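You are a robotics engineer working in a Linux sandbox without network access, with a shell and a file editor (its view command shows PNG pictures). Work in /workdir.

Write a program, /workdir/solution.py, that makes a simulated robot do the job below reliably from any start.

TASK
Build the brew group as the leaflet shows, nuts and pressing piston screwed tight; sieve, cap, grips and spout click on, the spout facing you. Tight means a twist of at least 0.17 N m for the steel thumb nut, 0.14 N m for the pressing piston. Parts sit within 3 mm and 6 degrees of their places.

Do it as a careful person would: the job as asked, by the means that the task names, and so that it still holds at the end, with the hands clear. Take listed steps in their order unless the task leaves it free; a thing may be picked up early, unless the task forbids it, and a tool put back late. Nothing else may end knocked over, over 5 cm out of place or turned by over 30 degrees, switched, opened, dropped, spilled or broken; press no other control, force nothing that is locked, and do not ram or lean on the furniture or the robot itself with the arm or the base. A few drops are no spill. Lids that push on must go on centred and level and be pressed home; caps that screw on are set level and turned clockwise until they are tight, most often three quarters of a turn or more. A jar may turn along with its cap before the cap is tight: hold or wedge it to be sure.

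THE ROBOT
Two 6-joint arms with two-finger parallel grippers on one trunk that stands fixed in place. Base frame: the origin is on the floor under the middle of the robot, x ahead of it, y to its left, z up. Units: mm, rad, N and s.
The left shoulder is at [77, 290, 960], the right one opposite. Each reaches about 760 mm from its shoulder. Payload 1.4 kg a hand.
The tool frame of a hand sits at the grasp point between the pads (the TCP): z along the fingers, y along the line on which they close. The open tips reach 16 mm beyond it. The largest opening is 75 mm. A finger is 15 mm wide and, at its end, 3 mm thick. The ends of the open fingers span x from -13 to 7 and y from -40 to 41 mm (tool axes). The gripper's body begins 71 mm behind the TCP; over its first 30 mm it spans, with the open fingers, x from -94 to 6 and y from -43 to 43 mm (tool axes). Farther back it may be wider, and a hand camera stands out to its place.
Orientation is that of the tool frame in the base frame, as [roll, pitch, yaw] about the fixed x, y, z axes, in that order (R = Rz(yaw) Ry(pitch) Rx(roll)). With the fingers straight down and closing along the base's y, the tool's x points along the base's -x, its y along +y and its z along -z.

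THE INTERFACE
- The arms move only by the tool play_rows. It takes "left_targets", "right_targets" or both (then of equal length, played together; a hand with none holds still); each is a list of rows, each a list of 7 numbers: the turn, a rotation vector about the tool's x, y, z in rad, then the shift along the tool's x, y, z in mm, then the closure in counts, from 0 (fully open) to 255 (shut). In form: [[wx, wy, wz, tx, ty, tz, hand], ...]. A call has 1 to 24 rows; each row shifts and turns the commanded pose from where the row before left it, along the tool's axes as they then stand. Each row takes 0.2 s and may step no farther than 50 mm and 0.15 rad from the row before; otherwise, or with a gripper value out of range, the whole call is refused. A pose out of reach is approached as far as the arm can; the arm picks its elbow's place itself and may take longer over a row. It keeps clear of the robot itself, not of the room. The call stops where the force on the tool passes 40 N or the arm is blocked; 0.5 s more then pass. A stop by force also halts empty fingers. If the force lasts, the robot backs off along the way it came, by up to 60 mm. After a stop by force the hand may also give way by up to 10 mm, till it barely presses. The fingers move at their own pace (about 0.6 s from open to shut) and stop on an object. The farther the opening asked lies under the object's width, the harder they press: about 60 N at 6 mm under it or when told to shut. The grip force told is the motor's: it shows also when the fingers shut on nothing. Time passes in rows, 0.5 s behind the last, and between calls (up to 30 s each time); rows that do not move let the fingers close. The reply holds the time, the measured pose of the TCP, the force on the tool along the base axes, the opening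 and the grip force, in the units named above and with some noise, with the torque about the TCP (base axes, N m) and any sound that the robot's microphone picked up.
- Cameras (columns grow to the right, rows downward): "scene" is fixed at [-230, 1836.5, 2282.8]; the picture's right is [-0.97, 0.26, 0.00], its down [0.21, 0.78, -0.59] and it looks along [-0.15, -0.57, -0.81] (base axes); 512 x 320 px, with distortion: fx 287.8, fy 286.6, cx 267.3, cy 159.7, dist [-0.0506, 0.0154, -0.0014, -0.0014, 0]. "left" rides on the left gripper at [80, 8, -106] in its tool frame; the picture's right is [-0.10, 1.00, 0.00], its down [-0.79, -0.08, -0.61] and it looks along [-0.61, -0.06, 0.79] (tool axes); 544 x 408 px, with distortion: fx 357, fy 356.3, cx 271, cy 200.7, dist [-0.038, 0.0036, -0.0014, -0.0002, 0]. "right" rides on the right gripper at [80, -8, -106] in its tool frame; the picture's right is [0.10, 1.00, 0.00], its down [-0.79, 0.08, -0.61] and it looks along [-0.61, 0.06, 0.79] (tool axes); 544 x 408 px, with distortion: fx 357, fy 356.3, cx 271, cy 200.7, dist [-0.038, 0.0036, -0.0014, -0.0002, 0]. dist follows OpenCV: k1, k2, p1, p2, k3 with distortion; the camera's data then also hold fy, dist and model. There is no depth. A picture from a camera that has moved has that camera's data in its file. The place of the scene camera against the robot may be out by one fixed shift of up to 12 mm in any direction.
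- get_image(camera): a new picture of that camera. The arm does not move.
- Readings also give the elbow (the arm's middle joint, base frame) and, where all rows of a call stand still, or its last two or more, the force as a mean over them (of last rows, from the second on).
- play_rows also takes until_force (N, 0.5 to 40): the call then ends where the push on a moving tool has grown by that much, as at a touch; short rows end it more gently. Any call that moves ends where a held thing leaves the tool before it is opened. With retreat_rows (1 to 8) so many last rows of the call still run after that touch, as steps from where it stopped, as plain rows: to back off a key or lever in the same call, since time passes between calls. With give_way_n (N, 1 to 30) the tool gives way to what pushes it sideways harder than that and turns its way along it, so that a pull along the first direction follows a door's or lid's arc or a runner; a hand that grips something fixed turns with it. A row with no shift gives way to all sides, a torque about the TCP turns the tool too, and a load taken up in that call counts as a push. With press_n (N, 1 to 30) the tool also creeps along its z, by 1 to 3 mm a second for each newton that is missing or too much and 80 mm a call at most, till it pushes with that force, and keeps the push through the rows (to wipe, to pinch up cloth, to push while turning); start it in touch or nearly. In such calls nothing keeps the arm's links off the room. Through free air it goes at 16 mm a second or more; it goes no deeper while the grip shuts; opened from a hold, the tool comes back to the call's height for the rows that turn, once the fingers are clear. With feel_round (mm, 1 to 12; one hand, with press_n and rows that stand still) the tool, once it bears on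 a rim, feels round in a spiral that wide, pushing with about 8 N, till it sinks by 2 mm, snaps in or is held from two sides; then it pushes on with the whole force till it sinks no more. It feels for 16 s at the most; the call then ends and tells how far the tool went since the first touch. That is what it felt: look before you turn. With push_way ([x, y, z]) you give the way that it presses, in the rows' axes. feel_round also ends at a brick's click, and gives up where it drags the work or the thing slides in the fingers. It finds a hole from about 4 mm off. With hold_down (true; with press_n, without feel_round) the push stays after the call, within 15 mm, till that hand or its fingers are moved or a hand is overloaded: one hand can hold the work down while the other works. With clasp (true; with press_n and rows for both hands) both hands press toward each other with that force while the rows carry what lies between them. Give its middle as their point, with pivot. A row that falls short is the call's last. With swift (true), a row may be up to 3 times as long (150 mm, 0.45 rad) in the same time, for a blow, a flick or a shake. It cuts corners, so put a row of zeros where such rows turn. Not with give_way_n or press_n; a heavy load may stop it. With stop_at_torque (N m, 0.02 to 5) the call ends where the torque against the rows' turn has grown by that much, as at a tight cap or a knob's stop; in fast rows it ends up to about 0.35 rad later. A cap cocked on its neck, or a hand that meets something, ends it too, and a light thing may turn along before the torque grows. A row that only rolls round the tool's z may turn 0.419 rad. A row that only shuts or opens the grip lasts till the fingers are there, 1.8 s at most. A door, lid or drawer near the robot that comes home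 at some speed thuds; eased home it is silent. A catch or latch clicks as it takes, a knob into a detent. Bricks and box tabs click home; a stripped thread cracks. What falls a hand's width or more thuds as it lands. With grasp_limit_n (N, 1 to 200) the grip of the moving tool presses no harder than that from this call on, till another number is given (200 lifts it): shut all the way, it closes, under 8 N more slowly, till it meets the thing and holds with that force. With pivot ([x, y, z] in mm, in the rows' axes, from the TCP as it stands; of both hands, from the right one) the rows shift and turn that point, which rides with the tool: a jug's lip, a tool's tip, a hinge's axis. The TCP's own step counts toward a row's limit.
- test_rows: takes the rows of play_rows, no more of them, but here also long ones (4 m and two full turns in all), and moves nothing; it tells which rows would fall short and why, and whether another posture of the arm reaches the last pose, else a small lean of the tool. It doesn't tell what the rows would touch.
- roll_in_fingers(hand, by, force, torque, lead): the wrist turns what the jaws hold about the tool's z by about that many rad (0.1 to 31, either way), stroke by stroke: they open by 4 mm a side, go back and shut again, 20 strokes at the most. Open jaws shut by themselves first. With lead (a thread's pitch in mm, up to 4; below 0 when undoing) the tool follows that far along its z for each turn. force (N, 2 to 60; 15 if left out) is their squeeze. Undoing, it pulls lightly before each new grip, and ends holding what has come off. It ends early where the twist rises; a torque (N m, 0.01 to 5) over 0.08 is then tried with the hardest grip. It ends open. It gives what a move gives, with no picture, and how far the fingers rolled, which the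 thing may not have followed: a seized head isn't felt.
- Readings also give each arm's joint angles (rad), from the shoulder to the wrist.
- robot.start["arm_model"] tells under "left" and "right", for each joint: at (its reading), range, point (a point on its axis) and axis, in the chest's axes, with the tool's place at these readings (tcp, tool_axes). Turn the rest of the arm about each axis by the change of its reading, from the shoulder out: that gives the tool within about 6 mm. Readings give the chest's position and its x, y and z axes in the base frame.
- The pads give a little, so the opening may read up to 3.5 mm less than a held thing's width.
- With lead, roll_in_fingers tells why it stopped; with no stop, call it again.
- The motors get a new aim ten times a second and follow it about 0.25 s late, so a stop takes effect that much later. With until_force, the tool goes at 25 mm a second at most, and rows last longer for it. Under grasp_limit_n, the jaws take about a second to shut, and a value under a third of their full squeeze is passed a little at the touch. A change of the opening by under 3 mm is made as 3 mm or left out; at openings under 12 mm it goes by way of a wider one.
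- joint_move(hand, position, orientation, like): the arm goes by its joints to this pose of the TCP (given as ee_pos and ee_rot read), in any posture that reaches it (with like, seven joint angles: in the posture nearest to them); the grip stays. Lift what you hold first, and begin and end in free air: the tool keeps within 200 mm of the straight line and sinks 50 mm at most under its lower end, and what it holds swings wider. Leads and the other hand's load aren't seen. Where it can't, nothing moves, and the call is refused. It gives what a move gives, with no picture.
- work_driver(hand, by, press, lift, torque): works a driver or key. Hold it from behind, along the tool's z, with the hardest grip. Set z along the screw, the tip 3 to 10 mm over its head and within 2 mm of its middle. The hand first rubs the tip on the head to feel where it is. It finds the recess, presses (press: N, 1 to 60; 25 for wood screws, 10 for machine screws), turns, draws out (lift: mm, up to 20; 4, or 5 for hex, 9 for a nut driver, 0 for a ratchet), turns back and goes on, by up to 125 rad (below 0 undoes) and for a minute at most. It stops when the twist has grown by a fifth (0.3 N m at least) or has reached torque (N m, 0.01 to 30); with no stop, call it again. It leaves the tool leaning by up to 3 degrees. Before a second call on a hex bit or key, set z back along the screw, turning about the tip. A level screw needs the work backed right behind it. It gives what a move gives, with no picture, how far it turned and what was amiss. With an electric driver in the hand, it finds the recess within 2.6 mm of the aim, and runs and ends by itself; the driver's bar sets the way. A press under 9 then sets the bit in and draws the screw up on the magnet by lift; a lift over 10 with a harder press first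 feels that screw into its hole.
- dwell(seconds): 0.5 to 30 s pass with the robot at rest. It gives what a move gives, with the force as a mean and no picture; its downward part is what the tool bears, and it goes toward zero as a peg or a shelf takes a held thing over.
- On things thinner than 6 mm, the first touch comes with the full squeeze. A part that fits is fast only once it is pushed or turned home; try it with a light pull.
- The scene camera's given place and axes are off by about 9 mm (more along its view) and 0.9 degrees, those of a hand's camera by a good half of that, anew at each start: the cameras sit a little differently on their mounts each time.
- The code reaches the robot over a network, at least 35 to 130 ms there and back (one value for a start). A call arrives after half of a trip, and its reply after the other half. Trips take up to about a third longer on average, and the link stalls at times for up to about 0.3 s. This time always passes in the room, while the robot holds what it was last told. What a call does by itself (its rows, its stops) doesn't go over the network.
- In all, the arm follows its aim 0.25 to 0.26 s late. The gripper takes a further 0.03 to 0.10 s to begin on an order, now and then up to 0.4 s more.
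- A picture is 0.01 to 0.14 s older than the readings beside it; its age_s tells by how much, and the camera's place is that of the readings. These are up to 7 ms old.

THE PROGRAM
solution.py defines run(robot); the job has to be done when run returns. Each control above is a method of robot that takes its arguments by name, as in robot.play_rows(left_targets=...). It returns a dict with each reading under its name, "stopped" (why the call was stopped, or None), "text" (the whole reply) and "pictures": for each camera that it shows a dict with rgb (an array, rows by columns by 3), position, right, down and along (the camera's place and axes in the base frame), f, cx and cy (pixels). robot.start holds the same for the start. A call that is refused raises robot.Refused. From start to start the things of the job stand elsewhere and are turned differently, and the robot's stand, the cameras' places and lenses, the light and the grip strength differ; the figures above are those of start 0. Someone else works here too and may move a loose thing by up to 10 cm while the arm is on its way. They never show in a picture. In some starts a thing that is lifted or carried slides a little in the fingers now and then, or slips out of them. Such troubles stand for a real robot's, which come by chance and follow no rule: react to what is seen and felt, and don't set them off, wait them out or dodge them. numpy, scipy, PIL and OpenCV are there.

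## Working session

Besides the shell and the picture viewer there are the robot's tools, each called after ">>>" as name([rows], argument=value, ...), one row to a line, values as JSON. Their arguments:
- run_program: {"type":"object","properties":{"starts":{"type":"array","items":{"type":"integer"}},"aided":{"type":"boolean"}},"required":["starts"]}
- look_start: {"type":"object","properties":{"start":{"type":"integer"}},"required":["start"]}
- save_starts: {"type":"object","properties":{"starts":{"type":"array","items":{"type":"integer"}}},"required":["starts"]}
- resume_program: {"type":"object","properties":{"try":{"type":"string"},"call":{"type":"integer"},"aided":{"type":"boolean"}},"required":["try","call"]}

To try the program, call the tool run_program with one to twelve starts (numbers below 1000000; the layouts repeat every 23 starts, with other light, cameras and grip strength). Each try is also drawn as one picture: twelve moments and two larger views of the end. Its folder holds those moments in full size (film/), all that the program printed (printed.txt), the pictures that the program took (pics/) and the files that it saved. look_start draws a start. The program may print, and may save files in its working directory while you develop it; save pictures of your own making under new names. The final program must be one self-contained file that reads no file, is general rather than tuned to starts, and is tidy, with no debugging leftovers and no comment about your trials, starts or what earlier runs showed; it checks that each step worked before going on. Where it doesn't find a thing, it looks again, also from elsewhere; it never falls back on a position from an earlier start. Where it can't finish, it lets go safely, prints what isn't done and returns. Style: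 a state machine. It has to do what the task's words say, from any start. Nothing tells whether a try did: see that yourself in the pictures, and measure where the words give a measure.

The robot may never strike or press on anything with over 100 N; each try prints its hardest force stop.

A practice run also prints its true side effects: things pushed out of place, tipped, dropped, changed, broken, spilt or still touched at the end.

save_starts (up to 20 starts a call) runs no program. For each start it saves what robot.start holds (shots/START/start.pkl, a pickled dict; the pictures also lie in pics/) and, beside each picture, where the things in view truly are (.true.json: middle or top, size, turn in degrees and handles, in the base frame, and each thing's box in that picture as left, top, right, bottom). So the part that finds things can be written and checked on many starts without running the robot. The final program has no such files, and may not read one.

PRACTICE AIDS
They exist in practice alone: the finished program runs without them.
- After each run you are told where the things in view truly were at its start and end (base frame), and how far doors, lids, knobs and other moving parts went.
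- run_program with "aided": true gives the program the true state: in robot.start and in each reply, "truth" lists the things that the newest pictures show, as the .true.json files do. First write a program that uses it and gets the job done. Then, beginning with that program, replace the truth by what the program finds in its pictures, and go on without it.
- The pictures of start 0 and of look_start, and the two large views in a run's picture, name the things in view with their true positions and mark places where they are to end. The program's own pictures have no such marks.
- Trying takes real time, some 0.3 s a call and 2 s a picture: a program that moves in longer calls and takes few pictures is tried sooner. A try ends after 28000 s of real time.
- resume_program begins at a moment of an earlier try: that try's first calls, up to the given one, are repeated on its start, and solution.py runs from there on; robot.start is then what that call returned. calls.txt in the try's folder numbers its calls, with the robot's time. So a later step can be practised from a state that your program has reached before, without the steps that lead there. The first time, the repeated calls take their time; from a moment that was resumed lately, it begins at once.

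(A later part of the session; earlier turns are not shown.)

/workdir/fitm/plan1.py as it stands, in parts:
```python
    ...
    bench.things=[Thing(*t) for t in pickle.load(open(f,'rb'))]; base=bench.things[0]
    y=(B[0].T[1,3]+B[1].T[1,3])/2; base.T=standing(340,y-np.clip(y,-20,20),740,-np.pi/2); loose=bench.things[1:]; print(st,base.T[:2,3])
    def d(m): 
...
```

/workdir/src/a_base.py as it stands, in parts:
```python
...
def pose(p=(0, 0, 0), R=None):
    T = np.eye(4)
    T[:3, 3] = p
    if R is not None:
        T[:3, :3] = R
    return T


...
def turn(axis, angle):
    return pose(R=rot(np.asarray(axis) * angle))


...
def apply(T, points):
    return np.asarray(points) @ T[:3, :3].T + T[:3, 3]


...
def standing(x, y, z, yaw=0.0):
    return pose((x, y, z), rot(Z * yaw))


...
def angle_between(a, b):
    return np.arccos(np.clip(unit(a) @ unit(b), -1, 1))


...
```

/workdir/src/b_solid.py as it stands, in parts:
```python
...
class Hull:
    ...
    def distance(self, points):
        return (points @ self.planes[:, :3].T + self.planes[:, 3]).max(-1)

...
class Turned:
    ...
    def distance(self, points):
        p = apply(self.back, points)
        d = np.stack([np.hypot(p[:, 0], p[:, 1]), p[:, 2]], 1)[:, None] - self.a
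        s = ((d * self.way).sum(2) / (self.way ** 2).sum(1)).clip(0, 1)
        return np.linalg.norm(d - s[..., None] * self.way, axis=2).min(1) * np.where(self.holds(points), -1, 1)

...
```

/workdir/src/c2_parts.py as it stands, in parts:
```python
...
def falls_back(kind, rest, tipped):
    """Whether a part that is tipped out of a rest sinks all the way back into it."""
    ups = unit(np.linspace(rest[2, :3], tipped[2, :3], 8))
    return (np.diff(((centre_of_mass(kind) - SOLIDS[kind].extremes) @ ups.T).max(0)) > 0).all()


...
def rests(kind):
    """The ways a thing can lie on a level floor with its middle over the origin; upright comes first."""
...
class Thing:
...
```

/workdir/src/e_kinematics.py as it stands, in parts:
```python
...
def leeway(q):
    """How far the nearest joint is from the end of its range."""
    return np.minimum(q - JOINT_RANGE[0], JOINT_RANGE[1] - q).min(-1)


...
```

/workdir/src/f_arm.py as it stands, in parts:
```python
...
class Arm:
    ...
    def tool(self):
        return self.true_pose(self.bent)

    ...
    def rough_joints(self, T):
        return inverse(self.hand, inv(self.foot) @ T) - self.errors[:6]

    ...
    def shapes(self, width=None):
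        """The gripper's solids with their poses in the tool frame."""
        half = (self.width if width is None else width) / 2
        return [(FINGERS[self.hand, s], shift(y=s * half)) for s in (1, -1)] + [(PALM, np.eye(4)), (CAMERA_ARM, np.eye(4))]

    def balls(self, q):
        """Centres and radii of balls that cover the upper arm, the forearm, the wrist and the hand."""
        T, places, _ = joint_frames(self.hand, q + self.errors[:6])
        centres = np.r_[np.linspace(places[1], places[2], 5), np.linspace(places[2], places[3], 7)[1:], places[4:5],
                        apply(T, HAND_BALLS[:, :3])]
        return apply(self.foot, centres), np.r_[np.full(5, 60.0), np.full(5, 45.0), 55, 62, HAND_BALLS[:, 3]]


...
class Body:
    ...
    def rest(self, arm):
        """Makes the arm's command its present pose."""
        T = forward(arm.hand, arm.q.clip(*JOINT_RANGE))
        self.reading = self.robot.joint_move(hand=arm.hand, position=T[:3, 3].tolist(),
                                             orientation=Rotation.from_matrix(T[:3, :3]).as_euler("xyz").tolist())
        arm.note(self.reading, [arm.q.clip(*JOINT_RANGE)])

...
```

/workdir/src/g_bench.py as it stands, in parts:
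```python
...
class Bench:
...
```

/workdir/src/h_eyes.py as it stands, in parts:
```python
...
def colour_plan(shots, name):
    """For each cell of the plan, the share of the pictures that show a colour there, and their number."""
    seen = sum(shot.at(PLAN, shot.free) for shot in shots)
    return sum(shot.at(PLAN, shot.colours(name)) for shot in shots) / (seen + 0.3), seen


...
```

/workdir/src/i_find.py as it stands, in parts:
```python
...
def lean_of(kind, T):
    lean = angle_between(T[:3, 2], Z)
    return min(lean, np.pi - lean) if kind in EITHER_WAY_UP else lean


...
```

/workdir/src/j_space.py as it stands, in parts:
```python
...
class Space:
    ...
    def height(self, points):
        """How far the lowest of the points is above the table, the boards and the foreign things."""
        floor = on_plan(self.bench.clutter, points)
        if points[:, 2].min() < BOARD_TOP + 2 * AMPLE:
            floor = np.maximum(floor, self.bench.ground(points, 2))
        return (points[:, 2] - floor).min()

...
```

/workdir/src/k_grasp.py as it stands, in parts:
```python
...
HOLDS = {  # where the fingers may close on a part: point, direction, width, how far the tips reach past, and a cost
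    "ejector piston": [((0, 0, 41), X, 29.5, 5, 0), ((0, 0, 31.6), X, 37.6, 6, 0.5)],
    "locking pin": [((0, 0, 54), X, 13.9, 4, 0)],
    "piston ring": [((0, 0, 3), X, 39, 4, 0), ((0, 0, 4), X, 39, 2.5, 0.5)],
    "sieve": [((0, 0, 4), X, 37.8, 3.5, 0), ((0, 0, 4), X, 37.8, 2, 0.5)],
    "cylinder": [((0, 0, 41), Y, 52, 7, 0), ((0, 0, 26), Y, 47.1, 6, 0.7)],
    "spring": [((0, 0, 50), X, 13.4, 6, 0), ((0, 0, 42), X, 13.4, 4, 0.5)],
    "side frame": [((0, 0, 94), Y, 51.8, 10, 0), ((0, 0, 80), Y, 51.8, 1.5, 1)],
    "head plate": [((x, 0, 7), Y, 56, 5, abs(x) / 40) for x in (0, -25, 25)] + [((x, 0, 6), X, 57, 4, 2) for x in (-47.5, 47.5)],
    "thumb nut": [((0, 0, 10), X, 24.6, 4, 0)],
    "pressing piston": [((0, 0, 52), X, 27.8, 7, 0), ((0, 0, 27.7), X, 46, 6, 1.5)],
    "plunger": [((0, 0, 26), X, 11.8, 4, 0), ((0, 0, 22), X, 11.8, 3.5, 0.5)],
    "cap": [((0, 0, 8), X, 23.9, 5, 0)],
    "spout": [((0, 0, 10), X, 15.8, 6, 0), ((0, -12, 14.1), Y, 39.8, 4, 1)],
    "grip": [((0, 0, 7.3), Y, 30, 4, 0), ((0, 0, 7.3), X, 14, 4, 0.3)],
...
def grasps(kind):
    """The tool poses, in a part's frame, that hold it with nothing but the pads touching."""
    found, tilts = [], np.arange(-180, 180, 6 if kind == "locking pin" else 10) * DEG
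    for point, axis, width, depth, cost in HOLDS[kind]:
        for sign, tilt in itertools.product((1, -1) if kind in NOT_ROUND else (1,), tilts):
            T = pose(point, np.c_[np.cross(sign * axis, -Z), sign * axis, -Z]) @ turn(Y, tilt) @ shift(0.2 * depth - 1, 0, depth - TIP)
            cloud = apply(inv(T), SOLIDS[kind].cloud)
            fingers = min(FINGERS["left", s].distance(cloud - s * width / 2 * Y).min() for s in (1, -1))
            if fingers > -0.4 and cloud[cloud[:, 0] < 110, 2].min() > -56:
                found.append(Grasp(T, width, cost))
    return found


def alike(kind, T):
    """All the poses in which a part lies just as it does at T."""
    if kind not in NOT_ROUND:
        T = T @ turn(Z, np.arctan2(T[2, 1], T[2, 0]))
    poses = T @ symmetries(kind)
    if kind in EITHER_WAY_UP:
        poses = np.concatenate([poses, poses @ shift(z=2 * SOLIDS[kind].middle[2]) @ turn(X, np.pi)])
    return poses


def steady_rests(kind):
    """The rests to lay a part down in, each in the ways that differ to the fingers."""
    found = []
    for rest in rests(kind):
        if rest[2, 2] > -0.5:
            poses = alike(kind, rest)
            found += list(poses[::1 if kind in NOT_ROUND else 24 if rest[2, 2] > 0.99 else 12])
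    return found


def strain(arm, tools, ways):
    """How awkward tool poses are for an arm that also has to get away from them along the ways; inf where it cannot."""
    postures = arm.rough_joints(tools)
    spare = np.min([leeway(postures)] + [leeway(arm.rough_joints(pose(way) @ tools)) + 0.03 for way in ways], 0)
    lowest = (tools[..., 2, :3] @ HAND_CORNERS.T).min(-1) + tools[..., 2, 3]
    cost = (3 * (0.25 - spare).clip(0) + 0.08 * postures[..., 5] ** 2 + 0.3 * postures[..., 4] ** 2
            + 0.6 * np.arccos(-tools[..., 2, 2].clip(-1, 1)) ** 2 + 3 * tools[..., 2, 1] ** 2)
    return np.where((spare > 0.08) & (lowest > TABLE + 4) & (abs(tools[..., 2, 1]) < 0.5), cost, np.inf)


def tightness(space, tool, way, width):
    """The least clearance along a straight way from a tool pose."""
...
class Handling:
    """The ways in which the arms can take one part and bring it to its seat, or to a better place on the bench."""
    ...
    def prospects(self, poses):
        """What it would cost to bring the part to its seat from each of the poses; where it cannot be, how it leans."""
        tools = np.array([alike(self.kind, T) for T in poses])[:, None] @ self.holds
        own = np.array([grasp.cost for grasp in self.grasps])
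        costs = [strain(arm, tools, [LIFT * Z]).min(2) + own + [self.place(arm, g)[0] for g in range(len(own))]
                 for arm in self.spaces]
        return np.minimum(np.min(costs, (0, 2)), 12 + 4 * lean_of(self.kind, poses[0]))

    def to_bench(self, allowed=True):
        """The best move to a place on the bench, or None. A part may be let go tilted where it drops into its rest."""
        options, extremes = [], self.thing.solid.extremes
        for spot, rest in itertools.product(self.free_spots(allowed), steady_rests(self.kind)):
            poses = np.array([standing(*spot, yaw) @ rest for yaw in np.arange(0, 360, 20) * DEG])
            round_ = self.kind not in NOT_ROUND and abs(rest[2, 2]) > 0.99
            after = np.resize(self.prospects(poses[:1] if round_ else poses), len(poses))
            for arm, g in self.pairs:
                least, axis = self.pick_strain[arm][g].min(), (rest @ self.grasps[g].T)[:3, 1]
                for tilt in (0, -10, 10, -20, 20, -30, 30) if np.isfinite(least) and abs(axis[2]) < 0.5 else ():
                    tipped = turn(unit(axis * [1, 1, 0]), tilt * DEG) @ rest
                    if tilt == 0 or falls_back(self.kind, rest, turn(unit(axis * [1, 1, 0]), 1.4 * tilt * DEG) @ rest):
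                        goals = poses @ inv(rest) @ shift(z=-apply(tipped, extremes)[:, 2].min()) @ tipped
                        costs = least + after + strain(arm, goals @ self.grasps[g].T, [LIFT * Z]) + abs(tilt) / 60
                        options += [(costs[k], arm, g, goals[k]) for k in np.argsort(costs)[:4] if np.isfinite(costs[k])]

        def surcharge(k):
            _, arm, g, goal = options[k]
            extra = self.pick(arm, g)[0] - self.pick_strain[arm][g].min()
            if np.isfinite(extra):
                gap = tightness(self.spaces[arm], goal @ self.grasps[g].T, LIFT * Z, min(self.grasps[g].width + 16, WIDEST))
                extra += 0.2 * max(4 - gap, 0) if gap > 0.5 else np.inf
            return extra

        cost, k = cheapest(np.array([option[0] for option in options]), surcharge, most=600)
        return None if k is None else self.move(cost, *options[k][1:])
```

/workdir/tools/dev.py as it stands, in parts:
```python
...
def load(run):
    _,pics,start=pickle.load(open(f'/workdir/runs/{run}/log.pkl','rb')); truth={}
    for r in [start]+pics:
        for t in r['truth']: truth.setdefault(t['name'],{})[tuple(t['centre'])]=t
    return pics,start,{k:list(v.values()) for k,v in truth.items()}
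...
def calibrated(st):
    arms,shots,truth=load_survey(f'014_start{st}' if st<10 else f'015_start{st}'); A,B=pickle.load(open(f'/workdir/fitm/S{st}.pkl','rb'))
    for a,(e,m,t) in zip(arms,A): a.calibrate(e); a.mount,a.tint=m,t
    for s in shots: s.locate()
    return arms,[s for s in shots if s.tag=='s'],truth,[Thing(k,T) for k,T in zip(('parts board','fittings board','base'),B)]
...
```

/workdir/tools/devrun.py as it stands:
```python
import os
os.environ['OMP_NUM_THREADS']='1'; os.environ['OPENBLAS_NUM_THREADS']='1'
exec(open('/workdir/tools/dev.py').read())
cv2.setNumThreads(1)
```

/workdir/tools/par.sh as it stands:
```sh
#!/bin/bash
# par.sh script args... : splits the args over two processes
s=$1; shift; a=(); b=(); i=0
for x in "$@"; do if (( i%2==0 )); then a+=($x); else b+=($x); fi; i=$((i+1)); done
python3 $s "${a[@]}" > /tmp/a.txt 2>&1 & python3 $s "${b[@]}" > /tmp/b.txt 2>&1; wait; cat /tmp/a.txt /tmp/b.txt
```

```bash
cd /workdir && python3 - <<'E'
p='src/k_grasp.py'; s=open(p).read()
s=s.replace("""[((0, 0, 94), Y, 51.8, 10, 0), ((0, 0, 80), Y, 51.8, 1.5, 1)],""","""[((0, 0, 94), Y, 51.8, 10, 0.3), ((0, 0, 80), Y, 51.8, 1.5, 1)] + [((0, y, 96), X, 5.8, 4, 0) for y in (-19, 19)],""")
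s=s.replace("""[((x, 0, 7), Y, 56, 5, abs(x) / 40) for x in (0, -25, 25)] + [((x, 0, 6), X, 57, 4, 2) for x in (-47.5, 47.5)],""","""[((x, 0, 8), Y, 56, 4, abs(x) / 40) for x in (0, -25, 25, -50, 50)]
    + [((x, 0, 7), X, 58, 2, 2) for x in (-47, 47)] + [((x, 0, 12.5), X, 5.4, 1, 2.5) for x in (-TAB_X, TAB_X)],""")
s=s.replace("(0, 0, 54), X, 13.9","(0, 0, 55), X, 13.9")
s=s.replace("        if rest[2, 2] > -0.5:\n","        if sum(falls_back(kind, rest, turn(axis, 14 * DEG) @ rest) for axis in (X, Y, -X, -Y)) >= 2:\n")
s=s.replace("after = np.resize(self.prospects(poses[:1] if round_ else poses), len(poses))","after = np.resize(self.prospects(poses[:1] if round_ else poses), len(poses)) + 0.5 * lean_of(self.kind, rest)")
open(p,'w').write(s)
E
sed -i 's/standing(340,/standing(370,/' fitm/plan1.py; tools/par.sh fitm/plan1.py 0 1 2 3 4 5 6 7 8 9 | grep -E "\||^[0-9]"
```

```text
0 [370.    36.77]
  head p L8 2.7 r pick23 put30 w58+17 0.7s | 3.3 r pick23 put20 w58+17 [544.  20. 742.] L10 2.8s
  plunge L89 NONE 1.0s | 3.5 r pick41 put40 w12+12 [ 444. -272.  749.] L10 3.3s
  grip L21 NONE 0.4s | 1.4 l pick21 put0 w14+20 [432. 288. 748.] L0 2.1s
2 [370.   69.8]
  head p L6 2.9 r pick24 put20 w5+20 0.1s | 2.7 l pick45 put40 w56+19 [560. 148. 750.] L10 2.3s
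  spout L0 NONE 0.0s | 1.3 r pick20 put4 w16+20 [514. -11. 743.] L24 1.1s
4 [370.    74.47]
6 [370.   131.73]
  lockin L87 NONE 0.0s | NONE  1.0s
  spout L90 NONE 0.1s | 7.5 l pick7 put12 w40+12 [469. 315. 756.] L80 1.0s
8 [370.    30.76]
  lockin L90 NONE 0.0s | NONE  0.9s
  head p L10 3.2 r pick33 put40 w58+17 0.1s | 3.3 r pick33 put30 w58+17 [564.   4. 742.] L10 2.2s
  spout L0 NONE 0.0s | 0.9 r pick0 put0 w16+20 [ 448. -332.  748.] L0 1.1s
  grip L4 NONE 0.7s | 1.1 l pick4 put0 w14+20 [488. 280. 748.] L0 2.8s
  grip L90 NONE 0.0s | 2.0 r pick30 put30 w30+20 [ 448. -316.  752.] L30 1.6s
1 [370.    25.02]
  lockin L86 NONE 0.0s | NONE  0.8s
  head p L10 3.1 r pick22 put30 w5+20 0.7s | 3.4 r pick31 put40 w5+20 [564. 112. 737.] L0 2.4s
  cap L0 NONE 1.0s | NONE  2.0s
  grip L20 NONE 0.5s | 1.4 l pick27 put10 w30+12 [464. 276. 748.] L0 3.3s
3 [370.    84.25]
  lockin L92 NONE 0.0s | NONE  0.8s
  spout L55 NONE 0.1s | NONE  0.8s
  grip L90 NONE 0.2s | 2.7 l pick40 put20 w30+20 [464. 280. 752.] L30 2.3s
5 [370.   130.44]
  cap L132 NONE 0.0s | NONE  1.5s
  spout L1 2.7 r pick30 put30 w16+7 0.1s | 1.1 r pick10 put14 w16+7 [452. -87. 751.] L24 2.0s
  grip L17 NONE 0.6s | 1.1 l pick13 put20 w14+20 [428. 316. 751.] L10 3.4s
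7 [370.    79.43]
  lockin L90 NONE 0.1s | NONE  0.9s
  grip L4 NONE 0.7s | 1.3 r pick19 put20 w30+20 [ 428. -272.  748.] L0 3.6s
9 [370.   0.]
  lockin L86 NONE 0.0s | NONE  1.0s
  spout L90 NONE 0.0s | NONE  0.9s
  grip L21 NONE 0.4s | NONE  2.7s
```

```bash
cd /workdir && python3 - <<'E'
p='src/k_grasp.py'; s=open(p).read()
s=s.replace("        if sum(falls_back(kind, rest, turn(axis, 14 * DEG) @ rest) for axis in (X, Y, -X, -Y)) >= 2:\n",
"""        steady = sum(falls_back(kind, rest, turn(axis, 14 * DEG) @ rest) for axis in (X, Y, -X, -Y)) >= 3
        if rest[2, 2] > -0.99 and (steady or kind not in NOT_ROUND and rest[2, 2] < 0.99):
""")
open(p,'w').write(s)
E
cat > /tmp/t.py <<'E'
import sys; exec(open('/workdir/tools/devrun.py').read())
for k in HOLDS: print(k,[round(angle_between(r[:3,2],Z)/DEG) for r in steady_rests(k)],end='; ')
for st,kind in ((5,'cap'),(3,'spout'),(9,'spout'),(6,'locking pin'),(7,'locking pin'),(8,'locking pin')):
    arms,shots,truth,B=calibrated(st); bench=Bench(B[:2],*colour_plan(shots,'table')); bench.things=[Thing(*t) for t in pickle.load(open(f'/workdir/fitm/D{st}.pkl','rb'))]
    th=[t for t in bench.things if t.kind==kind][0]; step=[s for s in STEPS if s.kind==kind][0]; H=Handling(arms,bench,th,step,standing(370,80,740,-np.pi/2)@step.seat); print('\n',st,kind,th.T[:3,3],th.T[:3,:3].T.ravel())
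    for a,g in H.pairs:
        k=H.pick_strain[a][g].argmin()
        if np.isfinite(H.pick_strain[a][g,k]) and kind!='locking pin': print(a.hand[0],H.grasps[g].width,round(angle_between(H.grasps[g].T[:3,2],-Z)/DEG),round(H.pick_strain[a][g,k],1),round(tightness(H.spaces[a],H.picks[g,k],45*Z,H.grasps[g].width+10)),end='; ')
    m=H.to_bench(); print('->',m and (m.cost,m.goal[:3,3],lean_of(kind,m.goal)/DEG))
E
python3 /tmp/t.py
```

```text
ejector piston [113, 113, 65, 65, 90, 90]; locking pin [90, 90]; piston ring [0, 180, 90, 90, 90, 90]; sieve [0, 90, 90]; cylinder [0, 0, 86, 86, 86, 86, 86, 86]; spring [0, 180, 90, 90, 90, 90]; side frame [90, 90, 90, 90]; head plate [0, 0]; thumb nut [0, 46, 46, 90, 90]; pressing piston [0, 81, 81, 107, 107]; plunger [0, 180, 90, 90, 90, 90]; cap [0, 90, 90, 132, 132]; spout [0, 90, 90, 135, 135, 24, 90]; grip [0, 0, 90, 90, 90, 90]; 
 5 cap [274.43 -75.5  758.15] [ 0.59  0.52 -0.61  0.32 -0.85 -0.42 -0.74  0.05 -0.67]
l 23.9 150 1.0 5; l 23.9 140 0.7 6; l 23.9 130 0.5 6; l 23.9 120 0.4 -7; l 23.9 110 0.5 -34; l 23.9 100 0.6 -50; l 23.9 90 0.5 -15; l 23.9 100 0.3 1; l 23.9 110 0.2 -8; l 23.9 120 0.1 -14; l 23.9 130 0.1 7; l 23.9 140 0.1 9; l 23.9 150 0.1 7; l 23.9 160 1.0 -5; r 23.9 170 1.4 1; r 23.9 160 1.0 1; r 23.9 150 0.8 2; r 23.9 140 0.7 6; r 23.9 130 0.4 6; r 23.9 120 0.4 -1; r 23.9 110 0.5 -28; r 23.9 100 0.5 -57; r 23.9 90 0.5 -20; r 23.9 100 0.3 1; r 23.9 110 0.2 -8; r 23.9 120 0.1 -14; r 23.9 130 0.1 7; r 23.9 140 0.1 9; r 23.9 150 0.1 7; r 23.9 160 0.2 -3; r 23.9 170 0.5 -5; -> None

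 3 spout [384.8  -30.64 743.46] [-0.2  -0.59  0.78  0.97 -0.01  0.24 -0.14  0.81  0.57]
l 39.8 10 1.7 -3; l 39.8 20 1.5 -2; l 39.8 30 1.4 -2; l 39.8 40 1.3 -1; l 39.8 50 1.3 0; l 39.8 60 1.3 0; l 39.8 70 1.3 -1; r 39.8 90 1.5 -2; r 39.8 80 1.4 -2; r 39.8 70 1.3 -1; r 39.8 60 1.3 0; r 39.8 50 1.3 0; r 39.8 40 1.3 -1; r 39.8 30 1.4 -2; -> None

 9 spout [ 463.16 -122.6   747.86] [-0.12 -0.02  0.99  0.98  0.14  0.13 -0.14  0.99 -0.  ]
l 39.8 50 1.4 -14; l 39.8 60 1.3 -2; l 39.8 70 1.2 -1; r 39.8 80 1.6 0; r 39.8 90 1.3 1; r 39.8 100 1.3 0; r 39.8 110 1.4 -1; r 39.8 120 1.5 -1; r 39.8 130 1.6 -2; r 39.8 120 1.4 -2; r 39.8 110 1.3 -1; r 39.8 100 1.2 0; r 39.8 90 1.2 1; r 39.8 80 1.2 0; r 39.8 70 1.2 -16; r 39.8 60 1.4 -28; -> (8.116102771030391, array([350.81, -15.57, 747.41]), 69.99999999997186)

 6 locking pin [492.32 544.65 747.34] [-0.26  0.72 -0.64 -0.27  0.58  0.77  0.93  0.37  0.05]
-> None

 7 locking pin [673.51 224.06 746.89] [-0.74 -0.15 -0.66 -0.65 -0.13  0.75 -0.2   0.98 -0.  ]
-> None

 8 locking pin [582.09 175.16 746.84] [-0.05  0.75 -0.66 -0.04  0.66  0.75  1.    0.07  0.  ]
-> None
```

```bash
cd /workdir && python3 - <<'E'
p='src/k_grasp.py'; s=open(p).read()
a=s.index("def steady_rests"); b=s.index("def strain(")
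s=s[:a]+'''def steady_rests(kind, now):
    """The rests to lay a part down in, none worse than its present one, each in the ways that differ to the fingers."""
    found = []
    for rest in rests(kind):
        rolls = kind not in NOT_ROUND and abs(rest[2, 2]) < 0.99
        steady = sum(falls_back(kind, rest, turn(axis, 7 * DEG) @ rest) for axis in (X, Y, -X, -Y)) >= 3
        if (steady or rolls) and lean_of(kind, rest) < lean_of(kind, now) + 20 * DEG:
            found += list(alike(kind, rest)[::1 if kind in NOT_ROUND else 12 if rolls else 24])
    return found


'''+s[b:]
s=s.replace("steady_rests(self.kind)","steady_rests(self.kind, self.thing.T)").replace("np.arctan2(T[2, 1], T[2, 0]))","np.arctan2(T[2, 1], T[2, 0]) + np.pi / 2)")
s=s.replace("((0, -12, 14.1), Y, 39.8, 4, 1)","((0, -12, 14.1), Y, 39.8, 2.5, 1)")
open(p,'w').write(s)
E
python3 /tmp/t.py | grep -o -- "->.*"
```

```text
Traceback (most recent call last):
  File "/tmp/t.py", line 2, in <module>
    for k in HOLDS: print(k,[round(angle_between(r[:3,2],Z)/DEG) for r in steady_rests(k)],end='; ')
                                                                          ~~~~~~~~~~~~^^^
TypeError: steady_rests() missing 1 required positional argument: 'now'
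```

```bash
cd /workdir && sed -i 2d /tmp/t.py; python3 /tmp/t.py | grep -o -- "->.*"
```

```text
-> (3.2360046803134006, array([ 514.62, -241.28,  762.16]), 99.99999999987979)
-> (2.9619324851816087, array([371.71,  -9.2 , 741.37]), 9.999885403987388)
-> (7.33244961744441, array([350.55, -14.72, 747.77]), 79.99999999994027)
-> (2.359206982558823, array([399.34,  88.43, 757.12]), 99.99999999987979)
-> None
-> None
```

```bash
cd /workdir && python3 - <<'E'
p='src/k_grasp.py'; s=open(p).read()
s=s.replace("[((0, 0, 55), X, 13.9, 4, 0)]","[((0, 0, 55), X, 13.9, 4, 0), ((0, 0, 30.1), Z, 60.2, 3, 2)]")
s=s.replace("((0, 0, 22), X, 11.8, 3.5, 0.5)]","((0, 0, 22), X, 11.8, 3, 0.5), ((0, 0, 15), Z, 30, 3, 2)]")
s=s.replace("""        for sign, tilt in itertools.product((1, -1) if kind in NOT_ROUND else (1,), tilts):
            T = pose(point, np.c_[np.cross(sign * axis, -Z), sign * axis, -Z]) @""","""        down = X if axis[2] else -Z
        for sign, tilt in itertools.product((1, -1) if kind in NOT_ROUND or axis[2] else (1,), tilts):
            T = pose(point, np.c_[np.cross(sign * axis, down), sign * axis, down]) @""")
open(p,'w').write(s)
E
sed -i "s/((5,'cap'),(3,'spout'),(9,'spout'),(6,'locking pin'),/(/; s/ and kind!='locking pin'/ and H.grasps[g].width<20/" /tmp/t.py; python3 /tmp/t.py
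```

```text
 7 locking pin [673.51 224.06 746.89] [-0.74 -0.15 -0.66 -0.65 -0.13  0.75 -0.2   0.98 -0.  ]
l 13.9 114 1.8 -12; l 13.9 108 1.6 -13; l 13.9 102 1.4 -5; l 13.9 96 1.2 -14; l 13.9 90 1.2 -20; l 13.9 84 1.2 -22; l 13.9 78 1.2 -18; l 13.9 72 1.2 -23; l 13.9 54 1.4 -21; l 13.9 60 1.3 -21; l 13.9 66 1.2 -17; l 13.9 72 1.1 -9; l 13.9 78 1.1 -13; l 13.9 84 1.1 -11; l 13.9 90 1.0 -9; l 13.9 96 1.1 -6; -> None

 8 locking pin [582.09 175.16 746.84] [-0.05  0.75 -0.66 -0.04  0.66  0.75  1.    0.07  0.  ]
l 13.9 132 0.3 -6; l 13.9 126 0.2 -6; l 13.9 120 0.2 -6; l 13.9 114 0.5 -9; -> None
```

```bash
cd /workdir && cat >> tools/dev.py <<'E'
def why(space,tool,width):
    """which things are close to the hand"""
    a=space.arm; q=a.rough_joints(tool); c,r=a.balls(q); o={}
    for (s,p),n in zip(a.shapes(width),('f+','f-','palm','cam')):
        o[n+':floor']=space.height(apply(tool@p,s.extremes)); o[n+':holder']=space.gap(s,tool@p,space.bench.holders)
        for t in space.bench.things: o[n+':'+t.kind[:6]+str(id(t))[-3:-1]]=space.gap(s,tool@p,t.cloud)
    o['trunk']=min((p.distance(c[7:])-r[7:]).min()-5 for p in TRUNK); o['wrist']=(space.tree.query(c[5:12])[0]-r[5:12]).min()-5; o['leeway']=leeway(q)*100
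    return {k:round(v) for k,v in o.items() if v<6}
E
cat > /tmp/t.py <<'E'
import sys; exec(open('/workdir/tools/devrun.py').read())
for st,kind in ((7,'locking pin'),(8,'locking pin')):
    arms,shots,truth,B=calibrated(st); bench=Bench(B[:2],*colour_plan(shots,'table')); bench.things=[Thing(*t) for t in pickle.load(open(f'/workdir/fitm/D{st}.pkl','rb'))]
    bench.things[0].T=standing(370,80,740,-np.pi/2)
    th=[t for t in bench.things if t.kind==kind][0]; step=[s for s in STEPS if s.kind==kind][0]; H=Handling(arms,bench,th,step,standing(370,80,740,-np.pi/2)@step.seat); print('\n',st,kind,th.T[:3,3],th.T[:3,:3].T.ravel())
    for a,g in H.pairs:
        k=H.pick_strain[a][g].argmin()
        if np.isfinite(H.pick_strain[a][g,k]) and (H.grasps[g].width<20 and st==8 or g%36<3 and H.grasps[g].width>20): print(a.hand[0],H.grasps[g].width,round(angle_between(H.picks[g,k][:3,2],-Z)/DEG),round(H.pick_strain[a][g,k],1),why(H.spaces[a],H.picks[g,k],H.grasps[g].width+10))
    m=H.to_bench(); print('->',m and (m.cost,m.goal[:3,3],lean_of(kind,m.goal)/DEG))
E
python3 /tmp/t.py
```

```text
 7 locking pin [673.51 224.06 746.89] [-0.74 -0.15 -0.66 -0.65 -0.13  0.75 -0.2   0.98 -0.  ]
l 60.2 33 2.5 {'f+:floor': 1, 'f+:side f20': -2, 'f+:lockin60': 5, 'f-:floor': 1, 'f-:lockin60': 5}
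l 60.2 42 2.3 {'f+:floor': 1, 'f+:side f20': -3, 'f+:lockin60': 5, 'f-:floor': 1, 'f-:lockin60': 5}
l 60.2 36 2.3 {'f+:floor': 1, 'f+:side f20': -2, 'f+:lockin60': 5, 'f-:floor': 1, 'f-:lockin60': 5}
l 60.2 42 2.3 {'f+:floor': 1, 'f+:side f20': -3, 'f+:lockin60': 5, 'f-:floor': 1, 'f-:lockin60': 5}
l 60.2 36 2.3 {'f+:floor': 1, 'f+:side f20': -2, 'f+:lockin60': 5, 'f-:floor': 1, 'f-:lockin60': 5}
l 60.2 45 2.4 {'f+:floor': 0, 'f+:side f20': -3, 'f+:lockin60': 5, 'f-:floor': 0, 'f-:lockin60': 5, 'cam:floor': 1}
-> None

 8 locking pin [582.09 175.16 746.84] [-0.05  0.75 -0.66 -0.04  0.66  0.75  1.    0.07  0.  ]
l 13.9 42 0.3 {'f+:floor': -8, 'f+:lockin79': 5, 'f-:floor': 0, 'f-:lockin79': 5}
l 13.9 36 0.2 {'f+:floor': -8, 'f+:lockin79': 5, 'f-:floor': 0, 'f-:lockin79': 5}
l 13.9 30 0.2 {'f+:floor': -8, 'f+:lockin79': 5, 'f-:floor': 0, 'f-:lockin79': 5}
l 13.9 28 0.5 {'f+:floor': -11, 'f+:lockin79': 5, 'f-:floor': 4, 'f-:lockin79': 5, 'palm:side f34': 3}
-> None
```

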